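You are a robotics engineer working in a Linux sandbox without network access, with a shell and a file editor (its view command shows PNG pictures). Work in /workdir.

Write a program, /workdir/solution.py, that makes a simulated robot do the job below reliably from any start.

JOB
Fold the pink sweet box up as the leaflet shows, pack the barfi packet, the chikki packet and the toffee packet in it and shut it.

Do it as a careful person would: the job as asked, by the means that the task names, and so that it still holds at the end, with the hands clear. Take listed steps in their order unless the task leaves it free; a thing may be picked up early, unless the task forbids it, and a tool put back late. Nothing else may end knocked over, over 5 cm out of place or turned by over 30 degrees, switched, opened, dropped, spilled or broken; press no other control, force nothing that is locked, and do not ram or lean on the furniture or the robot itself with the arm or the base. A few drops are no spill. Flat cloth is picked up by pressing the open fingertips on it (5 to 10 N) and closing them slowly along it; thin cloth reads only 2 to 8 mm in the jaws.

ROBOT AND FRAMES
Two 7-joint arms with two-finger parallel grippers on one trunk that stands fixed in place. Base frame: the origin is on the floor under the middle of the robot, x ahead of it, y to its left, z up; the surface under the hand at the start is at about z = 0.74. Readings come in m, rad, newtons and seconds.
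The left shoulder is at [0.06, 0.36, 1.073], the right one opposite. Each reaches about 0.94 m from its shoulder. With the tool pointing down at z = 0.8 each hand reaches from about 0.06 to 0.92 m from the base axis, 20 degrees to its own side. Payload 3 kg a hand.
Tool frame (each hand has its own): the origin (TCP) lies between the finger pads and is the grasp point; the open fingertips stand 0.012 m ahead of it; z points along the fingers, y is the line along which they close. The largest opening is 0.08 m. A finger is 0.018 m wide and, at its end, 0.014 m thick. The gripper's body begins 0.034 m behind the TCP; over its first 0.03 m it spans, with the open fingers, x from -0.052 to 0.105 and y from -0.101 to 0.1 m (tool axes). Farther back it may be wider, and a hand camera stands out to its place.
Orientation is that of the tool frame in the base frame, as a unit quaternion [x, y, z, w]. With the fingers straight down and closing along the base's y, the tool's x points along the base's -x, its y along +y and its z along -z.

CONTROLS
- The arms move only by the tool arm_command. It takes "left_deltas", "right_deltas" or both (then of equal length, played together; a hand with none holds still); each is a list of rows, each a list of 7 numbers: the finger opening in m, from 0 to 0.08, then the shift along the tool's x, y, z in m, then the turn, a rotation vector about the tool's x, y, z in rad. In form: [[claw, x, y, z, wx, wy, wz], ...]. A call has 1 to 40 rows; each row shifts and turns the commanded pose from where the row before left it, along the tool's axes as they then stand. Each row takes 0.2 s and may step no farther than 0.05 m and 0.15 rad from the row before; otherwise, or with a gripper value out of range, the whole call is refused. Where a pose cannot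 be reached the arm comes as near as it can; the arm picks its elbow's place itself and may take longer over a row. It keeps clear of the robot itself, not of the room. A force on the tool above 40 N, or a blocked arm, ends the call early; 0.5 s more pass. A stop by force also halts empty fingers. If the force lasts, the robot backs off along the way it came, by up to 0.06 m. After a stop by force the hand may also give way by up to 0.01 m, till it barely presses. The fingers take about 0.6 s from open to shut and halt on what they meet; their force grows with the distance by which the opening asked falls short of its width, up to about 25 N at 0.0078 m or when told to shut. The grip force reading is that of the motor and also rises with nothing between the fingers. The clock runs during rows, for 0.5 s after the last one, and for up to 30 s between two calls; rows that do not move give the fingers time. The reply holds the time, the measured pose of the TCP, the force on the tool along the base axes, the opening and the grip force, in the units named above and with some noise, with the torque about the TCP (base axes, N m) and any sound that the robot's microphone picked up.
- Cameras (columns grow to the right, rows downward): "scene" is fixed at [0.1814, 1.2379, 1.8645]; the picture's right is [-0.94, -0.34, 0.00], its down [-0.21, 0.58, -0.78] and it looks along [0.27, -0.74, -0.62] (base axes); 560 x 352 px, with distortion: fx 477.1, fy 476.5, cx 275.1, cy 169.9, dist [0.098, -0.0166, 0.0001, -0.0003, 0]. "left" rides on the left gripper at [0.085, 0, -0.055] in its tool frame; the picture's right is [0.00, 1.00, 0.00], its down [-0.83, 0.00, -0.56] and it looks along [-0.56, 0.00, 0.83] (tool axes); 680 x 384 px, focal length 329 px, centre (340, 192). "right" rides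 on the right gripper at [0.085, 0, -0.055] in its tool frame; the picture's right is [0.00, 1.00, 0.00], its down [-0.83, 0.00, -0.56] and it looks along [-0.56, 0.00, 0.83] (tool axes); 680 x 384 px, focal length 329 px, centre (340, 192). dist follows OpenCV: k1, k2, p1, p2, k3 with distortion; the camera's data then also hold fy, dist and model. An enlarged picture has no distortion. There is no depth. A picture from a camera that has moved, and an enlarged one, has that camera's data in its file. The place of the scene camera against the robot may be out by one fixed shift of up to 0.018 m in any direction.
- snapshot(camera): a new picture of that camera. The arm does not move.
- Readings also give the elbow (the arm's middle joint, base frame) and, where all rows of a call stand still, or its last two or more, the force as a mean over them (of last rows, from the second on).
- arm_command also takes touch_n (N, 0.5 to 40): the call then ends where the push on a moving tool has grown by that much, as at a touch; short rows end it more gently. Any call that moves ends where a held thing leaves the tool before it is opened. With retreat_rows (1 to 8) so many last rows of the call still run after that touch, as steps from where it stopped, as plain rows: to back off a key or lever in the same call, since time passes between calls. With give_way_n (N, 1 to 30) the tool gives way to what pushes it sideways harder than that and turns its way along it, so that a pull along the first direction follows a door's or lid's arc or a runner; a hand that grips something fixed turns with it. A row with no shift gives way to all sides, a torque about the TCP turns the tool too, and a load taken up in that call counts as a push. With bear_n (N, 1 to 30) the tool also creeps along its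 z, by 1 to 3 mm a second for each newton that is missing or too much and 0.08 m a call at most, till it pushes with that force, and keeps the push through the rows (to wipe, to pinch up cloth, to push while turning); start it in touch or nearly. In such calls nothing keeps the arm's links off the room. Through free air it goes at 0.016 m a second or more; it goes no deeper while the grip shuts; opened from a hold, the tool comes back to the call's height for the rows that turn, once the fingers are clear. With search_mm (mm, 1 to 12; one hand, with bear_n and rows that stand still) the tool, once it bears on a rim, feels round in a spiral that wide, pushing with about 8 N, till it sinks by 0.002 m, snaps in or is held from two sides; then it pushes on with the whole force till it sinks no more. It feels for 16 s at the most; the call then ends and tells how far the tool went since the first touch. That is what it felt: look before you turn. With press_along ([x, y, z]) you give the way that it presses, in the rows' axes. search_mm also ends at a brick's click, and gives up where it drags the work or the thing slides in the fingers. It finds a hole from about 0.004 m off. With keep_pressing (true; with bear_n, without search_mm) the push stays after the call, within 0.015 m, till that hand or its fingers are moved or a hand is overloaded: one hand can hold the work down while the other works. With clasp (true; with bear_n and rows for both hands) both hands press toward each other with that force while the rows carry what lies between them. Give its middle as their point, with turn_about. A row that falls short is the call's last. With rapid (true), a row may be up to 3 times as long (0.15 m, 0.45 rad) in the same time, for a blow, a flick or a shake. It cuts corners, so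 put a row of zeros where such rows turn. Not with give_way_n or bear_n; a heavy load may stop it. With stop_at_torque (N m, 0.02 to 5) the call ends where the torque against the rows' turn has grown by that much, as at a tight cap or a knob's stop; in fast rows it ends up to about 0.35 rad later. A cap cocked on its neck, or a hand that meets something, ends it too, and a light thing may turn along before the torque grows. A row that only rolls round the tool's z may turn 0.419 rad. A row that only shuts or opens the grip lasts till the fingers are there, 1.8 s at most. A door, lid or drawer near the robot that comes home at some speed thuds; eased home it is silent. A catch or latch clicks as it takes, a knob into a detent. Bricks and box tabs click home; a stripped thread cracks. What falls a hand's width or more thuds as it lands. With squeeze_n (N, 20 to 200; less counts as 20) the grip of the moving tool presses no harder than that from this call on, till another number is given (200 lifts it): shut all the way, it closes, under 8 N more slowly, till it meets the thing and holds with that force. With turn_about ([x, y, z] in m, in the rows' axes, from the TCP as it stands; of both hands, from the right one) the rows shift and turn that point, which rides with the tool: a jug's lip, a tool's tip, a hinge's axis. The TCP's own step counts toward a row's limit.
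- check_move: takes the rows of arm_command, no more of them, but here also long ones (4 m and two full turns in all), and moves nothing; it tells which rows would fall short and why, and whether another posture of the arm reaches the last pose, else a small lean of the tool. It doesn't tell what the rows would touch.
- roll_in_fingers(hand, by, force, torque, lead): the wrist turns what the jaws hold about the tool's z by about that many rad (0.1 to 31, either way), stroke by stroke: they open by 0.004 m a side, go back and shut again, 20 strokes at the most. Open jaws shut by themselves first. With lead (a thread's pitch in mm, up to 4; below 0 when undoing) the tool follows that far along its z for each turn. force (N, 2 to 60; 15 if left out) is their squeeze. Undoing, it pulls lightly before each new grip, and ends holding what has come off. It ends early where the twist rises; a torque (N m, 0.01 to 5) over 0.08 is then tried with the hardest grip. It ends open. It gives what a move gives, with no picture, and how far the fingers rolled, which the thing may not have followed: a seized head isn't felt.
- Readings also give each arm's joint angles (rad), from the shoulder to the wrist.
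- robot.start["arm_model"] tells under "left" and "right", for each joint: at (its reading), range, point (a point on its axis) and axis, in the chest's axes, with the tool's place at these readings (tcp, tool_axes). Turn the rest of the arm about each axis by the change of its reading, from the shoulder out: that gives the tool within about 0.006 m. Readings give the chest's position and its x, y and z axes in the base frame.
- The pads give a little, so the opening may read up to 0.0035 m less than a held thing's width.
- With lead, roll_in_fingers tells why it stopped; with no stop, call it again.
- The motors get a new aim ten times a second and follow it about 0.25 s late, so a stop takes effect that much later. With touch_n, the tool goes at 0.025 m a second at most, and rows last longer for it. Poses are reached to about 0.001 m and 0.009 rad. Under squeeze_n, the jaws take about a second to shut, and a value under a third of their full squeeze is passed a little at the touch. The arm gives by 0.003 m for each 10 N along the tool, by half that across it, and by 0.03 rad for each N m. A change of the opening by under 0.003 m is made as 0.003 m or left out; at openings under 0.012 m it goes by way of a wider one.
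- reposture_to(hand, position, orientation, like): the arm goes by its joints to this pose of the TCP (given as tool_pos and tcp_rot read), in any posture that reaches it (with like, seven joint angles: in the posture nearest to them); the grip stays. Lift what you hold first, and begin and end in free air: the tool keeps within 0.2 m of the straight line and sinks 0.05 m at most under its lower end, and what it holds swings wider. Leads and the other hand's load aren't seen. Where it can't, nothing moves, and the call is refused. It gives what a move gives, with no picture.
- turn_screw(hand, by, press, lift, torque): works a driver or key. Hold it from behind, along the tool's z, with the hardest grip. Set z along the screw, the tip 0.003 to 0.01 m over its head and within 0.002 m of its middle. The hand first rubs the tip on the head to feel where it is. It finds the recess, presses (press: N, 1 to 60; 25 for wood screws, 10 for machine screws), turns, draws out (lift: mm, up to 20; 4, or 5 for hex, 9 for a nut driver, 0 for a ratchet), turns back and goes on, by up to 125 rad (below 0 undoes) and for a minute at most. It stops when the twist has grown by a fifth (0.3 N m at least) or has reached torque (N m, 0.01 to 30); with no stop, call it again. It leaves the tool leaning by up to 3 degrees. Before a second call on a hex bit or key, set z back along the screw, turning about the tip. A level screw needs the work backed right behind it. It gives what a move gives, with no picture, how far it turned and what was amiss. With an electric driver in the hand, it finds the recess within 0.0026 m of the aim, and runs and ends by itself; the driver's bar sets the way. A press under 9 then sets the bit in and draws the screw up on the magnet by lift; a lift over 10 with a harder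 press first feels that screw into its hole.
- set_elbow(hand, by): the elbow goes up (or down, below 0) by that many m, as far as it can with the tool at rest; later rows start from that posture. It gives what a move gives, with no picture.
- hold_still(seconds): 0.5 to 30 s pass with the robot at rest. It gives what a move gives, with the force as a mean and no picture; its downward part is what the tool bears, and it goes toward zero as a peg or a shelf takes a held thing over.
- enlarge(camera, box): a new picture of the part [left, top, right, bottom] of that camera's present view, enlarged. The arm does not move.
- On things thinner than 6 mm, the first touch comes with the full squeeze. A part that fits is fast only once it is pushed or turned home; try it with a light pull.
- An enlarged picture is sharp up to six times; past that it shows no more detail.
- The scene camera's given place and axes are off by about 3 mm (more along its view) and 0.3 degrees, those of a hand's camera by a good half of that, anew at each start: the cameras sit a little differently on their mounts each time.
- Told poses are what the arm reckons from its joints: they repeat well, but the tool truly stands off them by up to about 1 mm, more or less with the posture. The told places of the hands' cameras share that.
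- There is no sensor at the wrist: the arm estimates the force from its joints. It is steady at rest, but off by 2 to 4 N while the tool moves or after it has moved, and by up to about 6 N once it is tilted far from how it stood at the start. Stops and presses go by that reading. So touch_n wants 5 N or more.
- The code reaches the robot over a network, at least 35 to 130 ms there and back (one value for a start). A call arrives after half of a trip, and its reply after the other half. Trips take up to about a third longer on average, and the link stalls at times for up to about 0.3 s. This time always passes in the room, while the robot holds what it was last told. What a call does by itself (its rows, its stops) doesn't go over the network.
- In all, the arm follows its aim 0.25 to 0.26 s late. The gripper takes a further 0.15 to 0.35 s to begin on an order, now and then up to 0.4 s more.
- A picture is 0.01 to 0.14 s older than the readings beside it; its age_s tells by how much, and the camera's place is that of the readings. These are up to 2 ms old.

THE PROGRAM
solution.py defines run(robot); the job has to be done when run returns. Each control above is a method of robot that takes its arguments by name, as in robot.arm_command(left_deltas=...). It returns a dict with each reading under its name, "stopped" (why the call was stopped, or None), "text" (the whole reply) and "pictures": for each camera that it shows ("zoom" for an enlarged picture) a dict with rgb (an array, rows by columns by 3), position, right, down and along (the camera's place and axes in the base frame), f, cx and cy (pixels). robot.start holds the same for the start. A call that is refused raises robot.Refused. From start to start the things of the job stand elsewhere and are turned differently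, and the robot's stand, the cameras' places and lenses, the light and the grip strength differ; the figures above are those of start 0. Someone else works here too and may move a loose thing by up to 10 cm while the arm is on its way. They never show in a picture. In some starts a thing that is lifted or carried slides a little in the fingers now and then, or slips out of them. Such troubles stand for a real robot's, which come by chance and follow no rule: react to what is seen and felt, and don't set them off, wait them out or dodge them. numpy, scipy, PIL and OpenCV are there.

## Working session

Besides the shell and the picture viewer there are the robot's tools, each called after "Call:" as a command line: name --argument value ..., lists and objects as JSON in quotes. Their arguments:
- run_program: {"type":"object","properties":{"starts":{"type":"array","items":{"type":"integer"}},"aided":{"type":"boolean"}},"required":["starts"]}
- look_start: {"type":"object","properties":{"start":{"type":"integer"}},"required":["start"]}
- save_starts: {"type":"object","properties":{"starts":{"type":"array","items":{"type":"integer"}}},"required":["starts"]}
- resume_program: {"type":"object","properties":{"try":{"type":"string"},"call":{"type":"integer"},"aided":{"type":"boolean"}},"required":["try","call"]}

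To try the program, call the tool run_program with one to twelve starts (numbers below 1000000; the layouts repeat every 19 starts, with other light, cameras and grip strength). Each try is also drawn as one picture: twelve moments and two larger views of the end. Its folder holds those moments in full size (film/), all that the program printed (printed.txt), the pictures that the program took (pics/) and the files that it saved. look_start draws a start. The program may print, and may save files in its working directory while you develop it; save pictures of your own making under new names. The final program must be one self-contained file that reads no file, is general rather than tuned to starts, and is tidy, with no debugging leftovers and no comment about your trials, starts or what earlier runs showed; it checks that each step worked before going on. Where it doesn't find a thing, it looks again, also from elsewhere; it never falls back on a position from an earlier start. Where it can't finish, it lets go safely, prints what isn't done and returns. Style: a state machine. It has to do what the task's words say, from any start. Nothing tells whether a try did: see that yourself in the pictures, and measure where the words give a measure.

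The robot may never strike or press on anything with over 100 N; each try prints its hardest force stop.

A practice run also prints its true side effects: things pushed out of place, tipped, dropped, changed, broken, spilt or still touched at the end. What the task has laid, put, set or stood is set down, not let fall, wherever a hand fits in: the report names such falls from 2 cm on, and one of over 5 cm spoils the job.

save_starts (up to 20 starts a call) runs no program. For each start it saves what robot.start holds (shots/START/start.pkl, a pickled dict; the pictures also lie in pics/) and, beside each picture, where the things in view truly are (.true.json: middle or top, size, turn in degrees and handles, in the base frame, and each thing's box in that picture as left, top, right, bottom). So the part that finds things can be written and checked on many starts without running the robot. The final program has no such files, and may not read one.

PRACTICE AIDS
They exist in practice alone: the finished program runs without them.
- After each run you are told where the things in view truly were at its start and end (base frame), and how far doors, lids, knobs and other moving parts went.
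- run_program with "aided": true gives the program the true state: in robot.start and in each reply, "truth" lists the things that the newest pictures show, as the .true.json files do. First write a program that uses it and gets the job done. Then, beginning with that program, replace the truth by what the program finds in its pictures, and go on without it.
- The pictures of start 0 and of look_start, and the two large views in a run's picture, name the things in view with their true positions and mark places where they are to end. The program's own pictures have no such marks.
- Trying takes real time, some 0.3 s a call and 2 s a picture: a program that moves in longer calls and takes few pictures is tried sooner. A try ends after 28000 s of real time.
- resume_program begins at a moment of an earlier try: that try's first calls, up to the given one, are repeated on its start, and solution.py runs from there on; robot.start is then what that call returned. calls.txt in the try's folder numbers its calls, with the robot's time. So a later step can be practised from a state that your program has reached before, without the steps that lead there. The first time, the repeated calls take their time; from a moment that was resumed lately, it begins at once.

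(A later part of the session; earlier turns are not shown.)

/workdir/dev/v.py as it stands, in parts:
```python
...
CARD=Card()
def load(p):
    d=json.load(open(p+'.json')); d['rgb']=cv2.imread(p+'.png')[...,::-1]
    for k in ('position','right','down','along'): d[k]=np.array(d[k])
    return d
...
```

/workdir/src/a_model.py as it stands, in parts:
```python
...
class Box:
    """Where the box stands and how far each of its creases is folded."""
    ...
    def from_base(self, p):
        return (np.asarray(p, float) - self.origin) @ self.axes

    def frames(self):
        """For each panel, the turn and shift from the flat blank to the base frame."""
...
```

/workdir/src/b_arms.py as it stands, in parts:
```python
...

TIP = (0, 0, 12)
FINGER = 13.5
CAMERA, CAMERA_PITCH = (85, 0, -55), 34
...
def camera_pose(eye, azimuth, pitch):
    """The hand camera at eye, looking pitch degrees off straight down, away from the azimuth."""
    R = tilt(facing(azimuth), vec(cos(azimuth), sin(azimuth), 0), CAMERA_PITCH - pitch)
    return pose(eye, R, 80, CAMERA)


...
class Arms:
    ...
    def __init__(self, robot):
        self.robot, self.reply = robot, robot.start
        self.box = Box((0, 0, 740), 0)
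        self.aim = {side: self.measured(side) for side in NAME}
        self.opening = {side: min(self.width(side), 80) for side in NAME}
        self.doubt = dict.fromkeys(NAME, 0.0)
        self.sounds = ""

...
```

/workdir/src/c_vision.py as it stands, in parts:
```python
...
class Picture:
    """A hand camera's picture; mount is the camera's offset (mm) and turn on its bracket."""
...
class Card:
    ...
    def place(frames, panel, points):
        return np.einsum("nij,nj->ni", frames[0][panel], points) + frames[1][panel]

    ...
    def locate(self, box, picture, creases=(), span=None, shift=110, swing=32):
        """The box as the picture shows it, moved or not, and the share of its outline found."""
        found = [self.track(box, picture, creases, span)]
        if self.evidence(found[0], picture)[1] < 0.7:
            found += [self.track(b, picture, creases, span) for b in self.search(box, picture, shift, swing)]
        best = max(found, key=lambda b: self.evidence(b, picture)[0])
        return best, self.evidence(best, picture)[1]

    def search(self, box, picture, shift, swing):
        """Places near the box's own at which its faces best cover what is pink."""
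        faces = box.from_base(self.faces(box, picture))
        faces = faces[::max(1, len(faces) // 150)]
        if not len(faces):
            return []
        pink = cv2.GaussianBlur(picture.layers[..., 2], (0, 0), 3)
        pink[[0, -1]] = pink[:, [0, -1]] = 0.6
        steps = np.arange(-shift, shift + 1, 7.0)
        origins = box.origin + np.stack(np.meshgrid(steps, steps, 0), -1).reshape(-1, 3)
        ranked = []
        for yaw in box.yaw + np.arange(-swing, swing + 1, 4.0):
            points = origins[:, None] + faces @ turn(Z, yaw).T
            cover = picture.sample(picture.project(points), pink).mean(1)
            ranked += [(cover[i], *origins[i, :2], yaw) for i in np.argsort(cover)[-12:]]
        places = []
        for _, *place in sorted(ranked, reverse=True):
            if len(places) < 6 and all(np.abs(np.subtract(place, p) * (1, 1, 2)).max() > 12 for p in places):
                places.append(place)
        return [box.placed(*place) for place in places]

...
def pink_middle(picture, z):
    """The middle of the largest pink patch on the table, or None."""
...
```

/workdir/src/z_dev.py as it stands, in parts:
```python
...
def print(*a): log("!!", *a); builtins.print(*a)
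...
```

```bash
cd /workdir && cat src/e_job.py src/z_dev.py dev/mk.py dev/v.py
```

```text
# ---------------------------------------------------------------- the job

SIDE_PANELS = ("outer wall", "wall top", "inner wall")
TRIES = 4


class Job:
    """The steps of the job. Each has a check, which looks at the box, and an action."""

    def __init__(self, robot):
        self.robot, self.arms, self.card = robot, Arms(robot), Card()
        self.mounts = {side: np.zeros(6) for side in NAME}
        self.holder, self.grip = None, None
        self.leaflet, self.calibrated = None, False
        self.seated, self.tried = set(), set()

    def steps(self):
        def fold(name, watcher, creases, span, least, action, *args):
            return name, lambda: self.look(watcher, creases, span) >= least, lambda: action(*args)

        yield "find the blank", lambda: self.leaflet is not None, self.survey
        yield "calibrate the cameras", lambda: self.calibrated, self.calibrate
        side = RIGHT if self.arms.box.yaw > -5 else LEFT
        yield fold("lift the front wall", side, ["front"], (0, 100), 6, self.lift_front, side)
        yield fold("fold the front wall", side, ["front"], (0, 100), 70, self.fold_front, side)
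        yield fold("raise the back wall", LEFT, ["back"], (0, 100), 37, self.raise_back)
        yield fold("fold the back wall", LEFT, ["back"], (20, 100), 70, self.fold_back)
        for side in (RIGHT, LEFT):
            for ear, action in (("back ear", fold_back_ear), ("front ear", fold_front_ear)):
                crease = f"{NAME[side]} {ear}"
                yield fold(f"fold the {crease}", side, [crease], (-10, 100), 60, self.fold_ear, side, crease, action)
        yield fold("straighten the back wall", LEFT, ["back"], (40, 100), 81, self.straighten_back)
        for side in (LEFT, RIGHT):
            yield f"roll the {NAME[side]} wall", lambda: self.is_rolled(side), lambda: self.roll(side)
        for side in (RIGHT, LEFT):
            crease = f"{NAME[side]} wing"
            yield fold(f"fold the {crease}", side, [crease], (0, 110), 78, self.fold_wing, side)
        yield fold("fold the flap", LEFT, ["flap"], (0, 100), 55, self.fold_flap)
        for level, packet in enumerate(PACKETS):
            yield (f"pack the {packet.name} packet", lambda: self.is_packed(packet, level),
                   lambda: self.pack(packet, level))
        yield fold("shut the lid", LEFT, ["lid"], (-80, 95), 85, self.shut)

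    # ---- looking

    def picture(self, side):
        hands = [(*self.arms.measured(s), hand_blocks(self.arms.width(s))) for s in NAME]
        data = self.robot.snapshot(camera=NAME[side])["pictures"][NAME[side]]
        return Picture(data, self.mounts[side], hands)

    def view(self, side, eye, azimuth, pitch):
        """Take a picture from a place in the base frame."""
        box = self.arms.box
        self.arms.travel(side, camera_pose(box.from_base(eye), azimuth - box.yaw, pitch))
        return self.picture(side)

    def park(self, side, *place):
        arms = self.arms
        p, R = arms.aimed(side)
        if side == RIGHT and (arms.box.axes @ R)[1, 0] > 0.3:
            arms.move(side, (p + 60 * (Z - V), facing(180), None))
        arms.travel(side, arms.lookout(side, *place))

    def look(self, side, creases=(), span=None):
        """Find the box with this hand's camera; gives the fold of the creases named."""
        if side == self.holder:
            self.let_go()
        for place in ((), (260, 330), (150, 380)):
            self.park(side, *place)
            box, share = self.card.locate(self.arms.box, self.picture(side), creases, span)
            if share > 0.45:
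                self.arms.box = box
                return box.angles[creases[0]] if creases else None
        raise Failed("the box is not to be seen")

    def expect(self, angles):
        self.arms.box = self.arms.box.folded(angles)

    # ---- holding the box

    def let_go(self):
        arms, side, grip = self.arms, self.holder, self.grip
        self.holder = self.grip = None
        if side:
            if grip != "press":
                arms.bear_down(side, 0, rounds=1)
                arms.set_jaws(side, 30)
            arms.rise(side, 180)
            arms.move(side, pose((-50, 180 * side, 210), facing(90 * side, 0, 10 * side)))
            self.park(side)

    def press(self, side, u, v, R, newtons, opening=80):
        if (self.holder, self.grip) == (side, "press"):
            self.arms.rise(side, 60)
        else:
            self.let_go()
        self.holder, self.grip = side, "press"
        self.arms.press_on(side, u, v, R, newtons, opening)

    def pinch(self, side, v, lean, station=None, newtons=12):
        """Hold the box by its front wall, and slide it to the station."""
        arms, R = self.arms, facing(90 * side, 0, lean * side)
        if (self.holder, self.grip) != (side, v) or arms.width(side) < 1.5:
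            self.let_go()
            arms.travel(side, pose((-65, 170 * side, 210), R, 45), pose((-62, v * side, 180), R),
                        pose((-57, v * side, 110), R))
            self.holder, self.grip = side, "press"
            before = arms.box
            self.look(-side)
            if np.linalg.norm(arms.box.origin - before.origin) > 8:
                raise Failed("the box has been moved")
            if arms.move(side, pose((-57, v * side, 46), R), step=5, touch_n=6):
                raise Failed("the fingers did not get round the front wall")
            arms.move(side, pose((-55, v * side, 46), R, 0))
            self.grip = v
            if not 1.5 < arms.width(side) < 6:
                raise Failed("the front wall is not between the fingers")
            self.expect({"front": 89.5})
        if station:
            self.slide(pose((-55, v * side, 47), R), *station)
        if newtons:
            arms.bear_down(side, newtons)
        self.look(-side)

    def slide(self, grip, x, y):
        """Draw the box back, across, square and forward, which keeps it off the leaflet."""
        arms, side = self.arms, self.holder
        (x0, y0, _), yaw = arms.box.origin, arms.box.yaw
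        if max(abs(x - x0), abs(y - y0), 3 * abs(yaw)) > 12:
            for place in ((min(x, x0), y0, yaw), (min(x, x0), y, yaw), (min(x, x0), y, 0), (x, y, 0)):
                arms.box = arms.box.placed(*place)
                arms.move_both({side: [grip], -side: [arms.lookout(-side)]}, step=12, swing=2.3)

    def clear_hands(self):
        """Let go of everything and take both hands out of the way."""
        arms = self.arms
        for side in sorted(NAME, key=lambda s: s == self.holder):
            if side == self.holder:
                self.let_go()
            elif arms.where(side)[2] < 220:
                arms.set_jaws(side, min(80, arms.width(side) + 12))
                arms.nudge(side, -70 * arms.aimed(side)[1][:, 2], step=15)
                arms.rise(side, 260)
            self.park(side)

    # ---- the tray

    def survey(self):
        arms = self.arms
        arms.rise(RIGHT, 280)
        for x, y in ((430, 130), (380, 260), (480, 0)):
            picture = self.view(LEFT, (x, y, arms.box.origin[2] + 440), 180, 22)
            middle = pink_middle(picture, arms.box.origin[2])
            if middle is not None:
                box, share = self.card.locate(Box(middle, 0), picture, shift=84, swing=180)
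                if share > 0.7:
                    arms.box = box
                    self.leaflet = leaflet_foot(picture, self.card.faces(box, picture), 90, 420)
                    return
        raise Failed("the blank is not to be seen")

    def calibrate(self):
        """Two views of the flat blank from each hand show how the cameras sit on their mounts."""
        arms, views = self.arms, []
        for side in (LEFT, RIGHT):
            self.park(-side, 330, 260)
            views.append((side, self.view(side, arms.box.origin + (-110, 0, 340), 180, 22)))
            self.park(side)
            views.append((side, self.picture(side)))
        self.park(LEFT)
        box, mounts = self.card.calibrate(self.card.locate(arms.box, views[-1][1])[0], views)
        self.calibrated = all(self.card.evidence(box, picture)[1] > 0.75 for _, picture in views)
        if self.calibrated:
            arms.box, self.mounts = box, mounts
        else:
            self.look(LEFT)

    def lift_front(self, side):
        self.press(-side, 60, -50 * side, facing(-90 * side, 0, -15 * side), 27)
        self.look(side)
        lift_edge(self.arms, side, (-HINGE_U, 40 * side), -U, 70.4, facing(90 * side), 10, 80, 45, 0.2)
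        self.expect({"front": 13})

    def fold_front(self, side):
        self.press(-side, 135, -55 * side, facing(-90 * side, 0, -15 * side), 25)
        self.look(side)
        push_front_over(self.arms, side)
        self.expect({"front": 83})

    def raise_back(self):
        arms = self.arms
        self.pinch(RIGHT, 62, 18, (min(535, self.leaflet - 322), 180), newtons=0)
        hook_back_up(arms)
        arms.set_jaws(RIGHT, 30)
        self.grip = "press"
        arms.rise(RIGHT, 110)
        arms.press_on(RIGHT, -26, -70, facing(180, 2, -15), 20, opening=0)
        swing_back_up(arms)
        self.expect({"back": 46, "front": 83})

    def fold_back(self):
        self.let_go()
        self.press(RIGHT, 0, -200, facing(-90), 25)
        self.look(LEFT)
        push_back_over(self.arms)
        self.expect({"back": 82})

    def hold_for(self, side):
        """The other hand holds the tray where this one has room at its side."""
        self.pinch(-side, 62, 18, (585, 265 if side == RIGHT else 180))

    def fold_ear(self, side, crease, action):
        self.hold_for(side)
        action(self.arms, side)
        self.expect({crease: 85, "back": 72})

    def straighten_back(self):
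        self.hold_for(LEFT)
        pull_back_upright(self.arms, LEFT)
        self.expect({"back": 85})

    def is_rolled(self, side):
        creases = [f"{NAME[side]} {part}" for part in SIDE_PANELS]
        if self.look(side, creases, (0, 90)) < 80:
            return False
        self.expect(dict.fromkeys(creases + [f"{NAME[side]} {end} ear" for end in ("front", "back")], 90))
        return side in self.seated

    def roll(self, side):
        arms = self.arms
        self.hold_for(side)
        arms.sounds = ""
        if arms.box.angles[f"{NAME[side]} outer wall"] < 80:
            arms.move(side, pose((0, 270 * side, 170), facing(180), 65))
            roll_side(arms, side)
        else:
            arms.move(side, pose((-10, 180 * side, 150), facing(180), 0))
        seat_side(arms, side)
        if "click" in arms.sounds:
            self.seated.add(side)
        self.expect({f"{NAME[side]} {part}": 90 for part in SIDE_PANELS})

    # ---- the lid

    def lid_station(self):
        return np.clip(self.leaflet - 215, 500, 560), 165

    def fold_wing(self, side):
        self.pinch(-side, *((62, 18) if side == RIGHT else (28, 8)), self.lid_station())
        fold_wing(self.arms, side)
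        self.expect({f"{NAME[side]} wing": 90})

    def fold_flap(self):
        self.pinch(RIGHT, 28, 8, self.lid_station())
        fold_flap(self.arms)
        self.expect({"lid": -65, "flap": 71})

    def shut(self):
        arms = self.arms
        self.park(RIGHT)
        self.pinch(RIGHT, 33, 8, self.lid_station())
        catch_lid(arms)
        arms.bear_down(RIGHT, 0, rounds=1)
        arms.set_jaws(RIGHT, 30)
        self.holder = self.grip = None
        arms.rise(RIGHT, 95)
        arms.move(RIGHT, pose((-100, -60, 100), facing(-90, 0, -8)), pose((-100, -220, 180), facing(-90)))
        tuck_lid(arms)
        self.expect({"lid": 90, "flap": 88})

    # ---- the packets

    def spot(self, packet, picture, middle, reach):
        place, share = packet.fit(picture, packet.guess(picture, middle, reach))
        return place if share > 0.55 else None

    def is_packed(self, packet, level):
        if packet not in self.tried:
            return False
        arms = self.arms
        self.look(LEFT)
        top = arms.box.to_base((0, 0, 3 + packet.THICK * (level + 1)))
        place = self.spot(packet, self.view(RIGHT, top + (-25, 0, 250), 180, 15), top, 110)
        return place is not None and (np.abs(arms.box.from_base(place[:3])) < (35, 50, 68)).all()

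    def find(self, packet):
        """Look over the table for the packet, then measure it from straight above."""
        z = self.arms.box.origin[2] + 25
        for x, y in ((470, -280), (560, -130), (400, -380), (430, -20)):
            place = self.spot(packet, self.view(RIGHT, (x, y, z + 380), 180, 20), (x + 140, y, z), 320)
            if place is not None:
                azimuth = (place[3] - 70) % 180 + 70
                picture = self.view(RIGHT, place[:3] + 240 * Z, azimuth, 12)
                place = self.spot(packet, picture, place[:3], 150)
            if place is not None:
                return place
        raise Failed(f"the {packet.name} packet is not to be seen")

    def pack(self, packet, level):
        """The lowest packet is held by one end with the other hanging down, to reach the floor."""
        arms = self.arms
        self.let_go()
        self.park(RIGHT)
        self.park(LEFT, 260, 230)
        place = self.find(packet)
        offset, pitch = (42, 15) if level == 0 else (0, 0)
        self.tried.add(packet)
        self.pick(packet, place, offset, pitch)
        self.put(packet, offset, (41, 36, 43)[level])

    def pick(self, packet, place, offset, pitch):
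        arms = self.arms
        azimuth = (place[3] - 70) % 180 + 70 - arms.box.yaw
        along = vec(cos(azimuth), sin(azimuth), 0)
        R = tilt(facing(azimuth), -along, pitch)
        p = arms.box.from_base(place[:3]) - offset * along
        arms.travel(RIGHT, pose(p + 110 * Z, R, packet.width + 22), pose(p + 45 * Z, R))
        again, share = packet.fit(self.picture(RIGHT), place)
        if share < 0.4 or np.linalg.norm((again - place)[:2]) > 7:
            raise Failed(f"the {packet.name} packet has been moved")
        arms.move(RIGHT, pose(p + 8 * Z, R), step=15)
        arms.move(RIGHT, pose(p - 28 * Z, R), step=4, touch_n=6)
        if arms.where(RIGHT)[2] > p[2] - 6:
            raise Failed(f"the fingers did not get round the {packet.name} packet")
        arms.nudge(RIGHT, 6.5 * Z)
        arms.set_jaws(RIGHT, 0, squeeze_n=20)
        arms.rise(RIGHT, 130)
        self.check_grip(packet)

    def check_grip(self, packet):
        if abs(self.arms.width(RIGHT) - packet.width) > 6:
            raise Failed(f"the {packet.name} packet is not in the fingers")

    def put(self, packet, offset, height):
        arms, R = self.arms, facing(90, -7)
        arms.move(RIGHT, pose((-30, -190, 150), R), step=30)
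        self.look(LEFT)
        self.check_grip(packet)
        p = vec(5, -offset, height)
        arms.travel(RIGHT, pose(p - 110 * R[:, 2], R), step=30)
        self.check_grip(packet)
        arms.move(RIGHT, pose(p - 45 * R[:, 2], R), step=12)
        arms.move(RIGHT, pose(p, R), step=4, touch_n=6)
        arms.set_jaws(RIGHT, arms.width(RIGHT) + 6)
        arms.wait(0.5)
        arms.move(RIGHT, pose(p - 130 * R[:, 2], R), step=20)


def run(robot):
    job = Job(robot)
    steps = job.steps()
    state = "next"
    while state != "end":
        try:
            if state == "next":
                step, tries = next(steps, None), 0
                state = "check" if step else "finish"
            elif state == "check":
                state = "next" if step[1]() else "act"
            elif state == "act":
                tries += 1
                if tries > TRIES:
                    state = "finish"
                else:
                    step[2]()
                    state = "check"
            elif state == "recover":
                tries += 0.25
                job.clear_hands()
                state = "check" if tries < TRIES + 1 else "finish"
            else:
                state = "end"
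                print(f"Not done: {step[0]} and what follows." if step else "The box is packed and shut.")
                job.clear_hands()
        except (Failed, robot.Refused) as trouble:
            print(f"{step[0] if step else 'finish'}: {trouble}")
            if state != "end":
                state = "recover" if tries < TRIES + 1 else "finish"


# ---------------------------------------------------------------- dev hooks
import json, pickle, time, builtins
np.set_printoptions(suppress=True, precision=1, linewidth=200)
LOG = open("log.txt", "w"); REC = []
def log(*a): builtins.print(*a, file=LOG); LOG.flush()
def print(*a): log("!!", *a); builtins.print(*a)
SH = {"front": "F", "back": "B", "lid": "L", "flap": "T"}; TN = {"front wall": "front", "back wall": "back", "lid": "lid", "tuck flap": "flap"}
for _n in NAME.values():
    for _p, _s in (("front ear", "fe"), ("back ear", "be"), ("outer wall", "o"), ("wall top", "t"), ("inner wall", "i"), ("wing", "w")):
        SH[f"{_n} {_p}"] = _n[0] + _s; TN[f"{_n} {_p}".replace("wing", "lid wing")] = f"{_n} {_p}"
G = dict(calls=0, truth=[], t=0, pics=0)
class Proxy:
    def __init__(s, r): s.r = r; s.start = r.start; s.Refused = r.Refused
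    def __getattr__(s, k):
        def f(**kw):
            G["calls"] += 1
            r = getattr(s.r, k)(**kw); G["t"] = r.get("t", G["t"])
            if "truth" in r: G["truth"] = r["truth"]
            if k == "snapshot": G["data"] = r["pictures"][kw["camera"]]
            for ln in r["text"].split("\n"):
                if k != "snapshot" and not ln.startswith(("t:", "left_", "right_", "chest", "left joints", "right joints", "stops so far", "hardest press", "truth")) and "as was asked" not in ln and "elbow" not in ln: log(f"   >> #{G['calls']}", ln[:200])
            if k == "arm_command":
                a = G["job"].arms; a.reply = r
                builtins.print(f"#{G['calls']} {G['t']:.1f}", *[f"{NAME[s_][0]}{a.where(s_)} F{a.force(s_)} g{a.width(s_):.1f}" for s_ in NAME if NAME[s_] + "_deltas" in kw], "touch" if r["stopped"] else "", " ".join(f"{SH[n]}={v:.0f}" for n, v in tang().items() if abs(v) > 1.5), tpose(a.box), file=MOV, flush=True)
            return r
        return f
MOV = open("moves.txt", "w")
def tang(): return {TN[t["name"][15:]]: t["now"] for t in G["truth"] if "now" in t and t["name"][15:] in TN}
def tpose(box):
    T = {TN.get(t["name"][15:], t["name"][15:]): t for t in G["truth"] if t["name"].startswith("pink")}
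    A = tang(); ref = Box((0, 0, 0), 0).folded(A); R, t = ref.frames(); names = list(PANELS); a = []; b = []
    for n, th in T.items():
        if n == "": a.append(0); b.append(complex(*th["centre"][:2]))
        elif n in PANELS and "pivot" in th:
            par = PANELS[n][0]; q = par
            while q != "floor" and q in A: q = PANELS[q][0]
            if q != "floor": continue
            p = vec(*PANELS[n][1], 0)
            if "ear" in n: p[0] = -90 if "front" in n else 90
            if "wing" in n: p[0] = 175.8
            w = R[names.index(par)] @ p + t[names.index(par)]; a.append(complex(*w[:2])); b.append(complex(*th["pivot"][:2]))
    if len(a) < 3: return "?"
    a = np.array(a); b = 1000 * np.array(b); r = ((b - b.mean()) * np.conj(a - a.mean())).sum(); r /= abs(r); o = b.mean() - r * a.mean()
    e = box.from_base((o.real, o.imag, 740))
    return f"true{e[:2]} {np.degrees(np.angle(r)) - box.yaw:.1f}"
def wrap(cls, name, after):
    f = getattr(cls, name)
    def g(self, *a, **k):
        t0 = time.time(); r = f(self, *a, **k); after(self, r, time.time() - t0, *a, **k); return r
    setattr(cls, name, g)
def _pic(job, r, dt, side):
    r.call = G["calls"]; r.side = side
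    REC.append(dict(call=G["calls"], side=side, hands=r.hands, mount=job.mounts[side], box=(job.arms.box.origin, job.arms.box.yaw, job.arms.box.angles), truth=G["truth"], cam={k: v for k, v in G["data"].items() if k != "rgb"}))
    pickle.dump(REC, open("rec.pkl", "wb"))
wrap(Job, "picture", _pic)
def _loc(card, r, dt, box, pic, creases=(), span=None, **k):
    b, share = r; A = tang()
    for x in REC:
        if x["call"] == pic.call: x.update(creases=creases, span=span, out=(b.origin, b.yaw, b.angles))
    pickle.dump(REC, open("rec.pkl", "wb"))
    log(f"  look#{pic.call}{NAME[pic.side][0]} {share:.2f} at {b.origin[:2]} {b.yaw:.1f} {tpose(b)}", " ".join(f"{SH[n]}={v:.0f}" + (f"/{A[n]:.0f}" if n in A and abs(A[n] - v) > 2.5 else "") for n, v in b.angles.items() if n in creases or (n in A and abs(A[n] - v) > 2.5) or (n in ("back", "lid") and abs(v) > 5)), f"{dt:.1f}s" if dt > 2.5 else "")
wrap(Card, "locate", _loc)
wrap(Card, "calibrate", lambda c, r, dt, box, views: log("  calib z", round(r[0].origin[2], 1), tpose(r[0]), *[np.round(m, 2).tolist() for m in r[1].values()], [round(c.evidence(r[0], p)[1], 2) for _, p in views]))
def _fit(p, r, dt, pic, place):
    t = [t for t in G["truth"] if t["name"].startswith(p.name)]
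    log(f"  fit#{pic.call} {p.name} {r[1]:.2f} {r[0]}", t and (r[0][:3] - 1000 * np.array(t[0]["centre"]) - (0, 0, 8), round((r[0][3] - t[0]["yaw"] + 90) % 180 - 90, 1), t[0]["tilt"]))
wrap(Packet, "fit", _fit)
_steps = Job.steps
def steps(job):
    G["job"] = job; skip = RESUME and RESUME["step"]
    if RESUME:
        job.arms.box = Box(*RESUME["box"]); job.mounts = {k: np.array(v) for k, v in RESUME["mounts"].items()}; job.holder, job.grip = RESUME["hold"]
        job.leaflet = RESUME["leaflet"]; job.calibrated = True; job.seated = set(RESUME["seated"]); job.arms.opening = RESUME["opening"]; G["calls"] = RESUME["calls"]
        job.arms.aim = {k: (np.array(p), np.array(R)) for k, (p, R) in RESUME["aim"].items()}
    for step in _steps(job):
        if skip and step[0] != skip: continue
        skip = None
        if step[0] == STOP: return
        b = job.arms.box
        builtins.print(repr(dict(step=step[0], calls=G["calls"], box=(b.origin.tolist(), b.yaw, {k: float(v) for k, v in b.angles.items()}), mounts={k: v.tolist() for k, v in job.mounts.items()}, hold=(job.holder, job.grip), leaflet=job.leaflet and float(job.leaflet), seated=list(job.seated), opening={k: float(v) for k, v in job.arms.opening.items()}, aim={k: (p.tolist(), R.tolist()) for k, (p, R) in job.arms.aim.items()})), file=open("states.txt", "a"))
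        log(f"== {step[0]} #{G['calls']} t={G['t']:.0f}"); builtins.print("==", step[0], file=MOV)
        yield step
    log(f"== end #{G['calls']} t={G['t']:.0f}")
Job.steps = steps
_run = run
def run(robot): _run(Proxy(robot))
"""mk.py [final] [stop=NAME] [resume=RUN:STEP]"""
import sys,glob
o=dict(a.split('=',1) if '=' in a else (a,1) for a in sys.argv[1:])
s=''.join(open(f).read() for f in sorted(glob.glob('/workdir/src/[a-y]_*.py')))
if 'final' not in o:
    R='None'
    if 'resume' in o:
        run,step=o['resume'].split(':')
        R=[l for l in open(f'/workdir/runs/{run}/states.txt') if step in eval(l,{'inf':1e9})['step']][0].strip().replace('inf','1e9'); print('resume call',eval(R)['calls'],eval(R)['step'])
    s+=f"\nRESUME = {R}\nSTOP = {o.get('stop')!r}\n"+open('/workdir/src/z_dev.py').read()
open('/workdir/solution.py','w').write(s); compile(s,'solution.py','exec')
import json,pickle,time,sys
exec(open('/workdir/src/a_model.py').read()+open('/workdir/src/b_arms.py').read()+open('/workdir/src/c_vision.py').read())
np.set_printoptions(suppress=True,precision=2,linewidth=160)
CARD=Card()
def load(p):
    d=json.load(open(p+'.json')); d['rgb']=cv2.imread(p+'.png')[...,::-1]
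    for k in ('position','right','down','along'): d[k]=np.array(d[k])
    return d
def overlay(box,pic,raw,k=2):
    im=cv2.resize(np.ascontiguousarray(raw[...,::-1]),None,fx=k,fy=k,interpolation=cv2.INTER_CUBIC)
    _,_,px,n,w=CARD.outline(box,pic)
    if len(px):
        off,cl=pic.card_edges(px,n,1.5)
        for p,c,ww in zip(px,cl,w): cv2.circle(im,tuple(np.round(((p+.5)*k-.5)*8).astype(int)),10,(0,255,0) if c>.5 else (255,60,0),-1,cv2.LINE_AA,3)
    return im
```

```bash
cd /workdir && ls runs | tail -8; for s in 0 1 9; do ls runs/037_start$s/pics | head -20 | tr '\n' ' '; echo; head -20 runs/037_start$s/log.txt; done; cat dev/mont.py; ls shots/0 shots/0/*
```

```text
032_start0
033_start0
034_start0
035_start0
036_start0
037_start0
037_start1
037_start9
000_left.json 000_left.png 000_right.json 000_right.png 000_scene.json 000_scene.png 003_left.json 003_left.png 006_left.json 006_left.png 010_left.json 010_left.png 012_left.json 012_left.png 016_right.json 016_right.png 019_right.json 019_right.png 022_left.json 022_left.png 
== find the blank #0 t=0
  look#3l 0.14 at [617.5  96.3] 99.5 true[52.9 40.3] -110.2  
  look#5l 0.98 at [569.7 145.9] -10.7 true[ 0.2 -4.2] -0.0  
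== calibrate the cameras #5 t=6
  look#15r 0.97 at [569.7 142.3] -10.8 true[-0.4 -0.7] 0.1  
  calib z 740.4 true[-0.5 -1.2] -0.0 [-0.28, 0.15, 0.44, -0.01, 0.07, 0.02] [-0.04, 0.02, -0.11, -0.02, -0.01, 0.02] [np.float64(0.96), np.float64(0.97), np.float64(0.97), np.float64(0.97)]
== lift the front wall #16 t=26
  look#18l 0.98 at [569.8 143. ] -10.7 true[-0.3 -1.4] -0.0 F=1 
  look#25l 0.97 at [569.7 143.2] -10.8 true[-0.3 -1.5] 0.2  
  look#33l 0.97 at [570.5 143.8] -11.3 true[ 0.1 -2. ] 0.2 F=15 
== fold the front wall #33 t=49
  look#35l 0.98 at [570.4 143.9] -11.3 true[ 0.1 -2.1] 0.2 F=15 
  look#43l 0.97 at [569.6 143.3] -11.3 true[-0.  -1.9] 0.1  
  look#49l 0.94 at [570.5 143.3] -11.5 true[-0.3 -1.6] -0.0 F=83 
== raise the back wall #49 t=82
  look#51l 0.94 at [570.5 143.2] -11.4 true[-0.4 -1.5] -0.0 B=-1 
  look#57l 0.96 at [569.1 142.3] -11.5 true[-0.5 -1.3] 0.0  
  look#65l 0.96 at [535.2 179.5] -0.1 true[-0.2 -1.2] 0.0 rbe=3/0 
  look#83l 0.91 at [537.7 177.2] 0.1 true[-0.4 -1.2] 0.2 B=45 
== fold the back wall #83 t=146
000_left.json 000_left.png 000_right.json 000_right.png 000_scene.json 000_scene.png 003_left.json 003_left.png 006_left.json 006_left.png 008_left.json 008_left.png 015_left.json 015_left.png 017_left.json 017_left.png 020_left.json 020_left.png 026_left.json 026_left.png 
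== find the blank #0 t=0
  look#3l 0.16 at [558.   35.4] 85.4 true[74.1 51.1] -112.3  
  look#5l 0.14 at [547.4  57.4] 81.5 true[50.3 42.2] -108.4  
  look#7l 0.11 at [609.6 132.7] -142.8 true[ 88.6 -43. ] 115.9  
!! find the blank: the blank is not to be seen
   >> #8 left hand out of reach, approached as far as the arm can: row 12 (row 12: joint 2, 4 at its end (1 is at the shoulder); short by 0.017 m and 0.035 rad)
   >> #9 right hand out of reach, approached as far as the arm can: row 9 (row 9: joint 2, 4 at its end (1 is at the shoulder); short by 0.04 m and 0.105 rad)
  look#12l 0.16 at [558.3  35.5] 85.6 true[74.1 51.1] -112.4  
  look#14l 0.15 at [557.   37.2] 84.2 true[71.4 51.3] -111.2  
  look#16l 0.11 at [610.4 133.3] -142.9 true[ 89.7 -42.8] 116.0  
!! find the blank: the blank is not to be seen
   >> #17 left hand out of reach, approached as far as the arm can: row 12 (row 12: joint 2, 4 at its end (1 is at the shoulder); short by 0.015 m and 0.035 rad)
   >> #18 right hand out of reach, approached as far as the arm can: row 1 (row 1: joint 2, 4 at its end (1 is at the shoulder); short by 0.014 m and 0.035 rad)
  look#21l 0.14 at [586.2 111.5] -134.2 true[ 49.6 -53.6] 107.4  
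  look#23l 0.14 at [556.3  39.4] 85.3 true[70.2 49.1] -112.3  
  look#25l 0.12 at [610.2 134.5] -142.9 true[ 90.3 -41.7] 116.0  
!! find the blank: the blank is not to be seen
   >> #26 left hand out of reach, approached as far as the arm can: row 12 (row 12: joint 2, 4 at its end (1 is at the shoulder); short by 0.016 m and 0.035 rad)
   >> #27 right hand out of reach, approached as far as the arm can: row 1 (row 1: joint 2, 4 at its end (1 is at the shoulder); short by 0.029 m and 0.07 rad)
!! Not done: find the blank and what follows.
000_left.json 000_left.png 000_right.json 000_right.png 000_scene.json 000_scene.png 003_left.json 003_left.png 006_left.json 006_left.png 010_left.json 010_left.png 012_left.json 012_left.png 016_right.json 016_right.png 019_right.json 019_right.png 022_right.json 022_right.png 
== find the blank #0 t=0
  look#3l 0.16 at [597.7 160.9] 147.2 true[77.6 48.1] -103.4  
  look#5l 0.98 at [505.  164.7] 43.9 true[-0.7 -2.5] -0.2  
== calibrate the cameras #5 t=6
  look#15r 0.95 at [505.8 163. ] 43.9 true[ 0.1 -1. ] -0.1 lbe=3/0 
  calib z 738.9 true[ 0.2 -0.9] -0.2 [-0.25, 0.77, -0.28, 0.05, 0.02, -0.02] [0.06, -0.48, 0.53, -0.06, -0.02, -0.01] [np.float64(0.99), np.float64(0.97), np.float64(0.95), np.float64(0.94)]
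== lift the front wall #16 t=28
  look#18r 0.95 at [505.2 163. ] 44.0 true[ 0.6 -1.3] -0.2 F=-1 lbe=4/0 rfe=4/-0 
  look#23r 0.94 at [505.4 163. ] 44.0 true[ 0.3 -1.1] -0.3 lfe=7/0 lbe=4/0 
  look#31r 0.92 at [506.1 163.6] 44.2 true[ 0.1 -1.6] 0.0 F=11/14 lfe=6/0 lbe=4/0 
== fold the front wall #31 t=50
  look#33r 0.92 at [506.1 163.5] 44.3 true[ 0.1 -1.6] -0.1 F=11/14 lfe=7/0 lbe=4/0 
  look#41r 0.91 at [505.4 163.5] 44.2 true[-0.2 -1.4] -0.1 lfe=6/0 lbe=4/0 
  look#47r 0.93 at [506.7 163.3] 44.8 true[-0.4 -1.4] -0.1 F=85 lbe=4/0 
== raise the back wall #47 t=83
  look#52l 0.98 at [505.4 162.8] 44.7 true[-0.3 -1. ] -0.2 B=-0 
  look#55l 0.97 at [505.5 163.1] 44.7 true[-0.7 -1.2] -0.1 rfe=2/-1 
  look#63l 0.97 at [432.7 181.4] 0.0 true[ 0.4 -2.2] -0.1  
  look#81l 0.92 at [433.4 179.3] 0.2 true[-0.3 -1.2] -0.2 B=45 rbe=3/0 rw=3/0 
== fold the back wall #81 t=158
import cv2,numpy as np,glob,sys
def mont(files,out,cols=2,w=None,rot=False):
    I=[cv2.imread(x) for x in files]
    if w is None: w=I[0].shape[1]
    h=int(w*384/680)
    J=[]
    for f,i in zip(files,I):
        k=cv2.resize(i,(w,int(w*i.shape[0]/i.shape[1])),interpolation=cv2.INTER_AREA)
        if rot: k=k[::-1,::-1].copy()
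        cv2.putText(k,f.split('/')[-1][:-4],(3,14),0,0.5,(0,255,255),1)
        J.append(k)
    h=max(j.shape[0] for j in J)
    J=[np.pad(j,((0,h-j.shape[0]),(0,0),(0,0))) for j in J]
    while len(J)%cols: J.append(J[0]*0)
    cv2.imwrite(out,np.vstack([np.hstack(J[r:r+cols]) for r in range(0,len(J),cols)]))
if __name__=='__main__':
    a=sys.argv[1:]; rot='-r' in a; a=[x for x in a if x!='-r']
    mont(a[2:],'/workdir/pics/m.png',int(a[0]),int(a[1]),rot)
shots/0/start.pkl

shots/0:
pics
start.pkl

shots/0/pics:
000_left.json
000_left.png
000_left.true.json
000_right.json
000_right.png
000_right.true.json
000_scene.json
000_scene.png
000_scene.true.json
```

```bash
cd /workdir && python3 dev/mont.py 3 450 runs/037_start0/pics/003_left.png runs/037_start1/pics/003_left.png runs/037_start9/pics/003_left.png runs/037_start0/pics/006_left.png runs/037_start1/pics/006_left.png runs/037_start9/pics/006_left.png
```

```text
(no output)
```

View /workdir/pics/m.png

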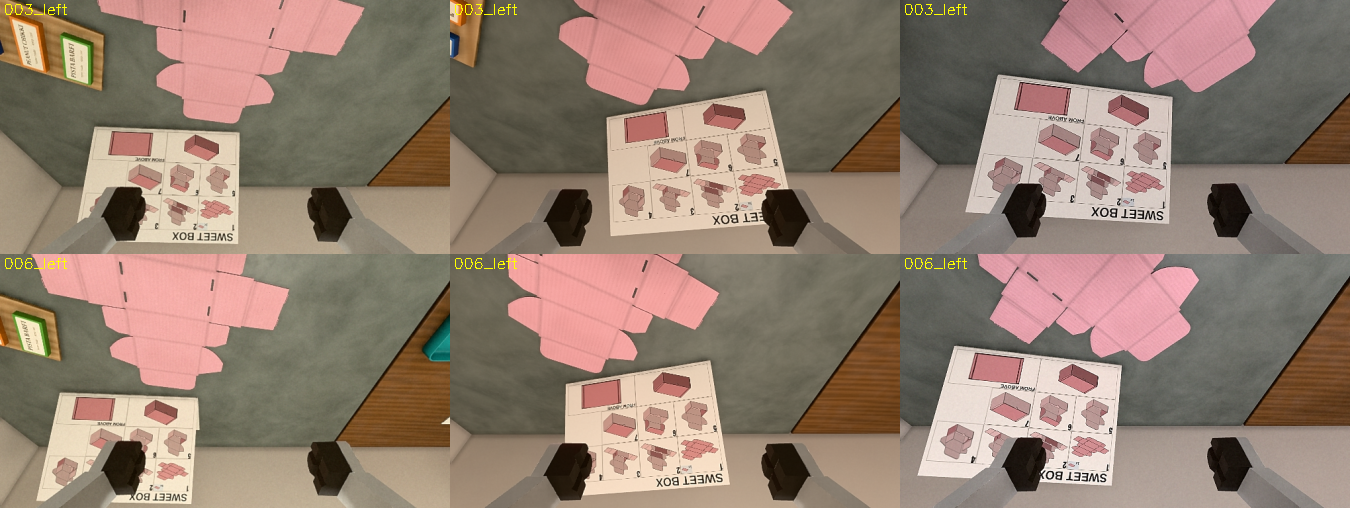

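```bash
cd /workdir && python3 - <<'E'
import re
p='src/b_arms.py'; s=open(p).read()
s=s.replace("CAMERA_PITCH - pitch)","pitch - CAMERA_PITCH)"); open(p,'w').write(s)
p='src/c_vision.py'; s=open(p).read()
s=s.replace('''        faces = box.from_base(self.faces(box, picture))
        faces = faces[::max(1, len(faces) // 150)]
        if not len(faces):
            return []
''','''        faces = box.from_base(self.place(box.frames(), self.face_panel, self.face_point))[::3]
''')
open(p,'w').write(s)
E
cat > dev/q6.py <<'E'
exec(open('/workdir/dev/v.py').read())
print(len(CARD.face_point))
import glob
for s in (0,1,9):
    R=pickle.load(open(f'/workdir/runs/037_start{s}/rec.pkl','rb'))
    files=[f for f in sorted(glob.glob(f'/workdir/runs/037_start{s}/pics/*.png')) if '000_' not in f]
    for x,f in list(zip(R,files))[:2]:
        d=load(f[:-4]); pic=Picture(d,np.zeros(6),x['hands'])
        m=pink_middle(pic,740); t=time.time()
        b,sh=CARD.locate(Box(m,0),pic,shift=160,swing=180)
        print(s,f[-12:],m,b.origin,b.yaw,sh,time.time()-t)
E
python3 dev/q6.py
```

```text
748
0 003_left.png [681.33 144.6  740.  ] [570.28 145.33 740.  ] -10.69164803831772 0.9810683742238061 3.380606174468994
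0 006_left.png [652.89 136.95 740.  ] [569.23 145.95 740.  ] -10.578537694478012 0.9783241921509663 3.4885470867156982
1 003_left.png [653.24  89.37 740.  ] [509.71 118.3  740.  ] -27.670174904460954 0.9331266345977564 3.478430986404419
1 006_left.png [629.13  94.34 740.  ] [510.45 116.49 740.  ] -27.282678015411605 0.9773641476007775 3.4171013832092285
9 003_left.png [641.59 210.31 740.  ] [505.45 162.49 740.  ] 44.07264817989312 0.9760208677292316 3.5072433948516846
9 006_left.png [615.84 205.4  740.  ] [504.89 164.69 740.  ] 43.90573038517553 0.983644623192617 3.3113837242126465
```

```bash
cd /workdir && python3 - <<'E'
p='src/b_arms.py'; s=open(p).read()
s=s.replace("self.box = Box((0, 0, 740), 0)","self.box = Box(WORK_MIDDLE, 0)")
s=s.replace("TIP = (0, 0, 12)\n","WORK_MIDDLE = (520, 100, 740)\nTIP = (0, 0, 12)\n"); open(p,'w').write(s)
p='src/c_vision.py'; s=open(p).read()
s=s.replace("self.face_point))[::3]","self.face_point))[::5]"); open(p,'w').write(s)
p='src/e_job.py'; s=open(p).read()
s=s.replace("((430, 130), (380, 260), (480, 0))","((400, 130), (380, 260), (480, 0))").replace("shift=84, swing=180","shift=140, swing=180"); open(p,'w').write(s)
E
python3 dev/q6.py; python3 dev/mk.py
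```

```text
748
0 003_left.png [681.33 144.6  740.  ] [570.28 145.41 740.  ] -10.712080291291556 0.9810683367761835 2.5512278079986572
0 006_left.png [652.89 136.95 740.  ] [569.59 145.91 740.  ] -10.659922958956388 0.9753508805031452 2.3298985958099365
1 003_left.png [653.24  89.37 740.  ] [509.57 117.98 740.  ] -27.55347685713943 0.9389470929805371 2.2023608684539795
1 006_left.png [629.13  94.34 740.  ] [511.04 116.04 740.  ] -27.196472452969136 0.9779345916992676 2.2057056427001953
9 003_left.png [641.59 210.31 740.  ] [505.45 162.51 740.  ] 44.06924645394905 0.97633611354993 2.381429433822632
9 006_left.png [615.84 205.4  740.  ] [504.9  164.72 740.  ] 43.8976847297802 0.9836204121766863 2.230634927749634
```

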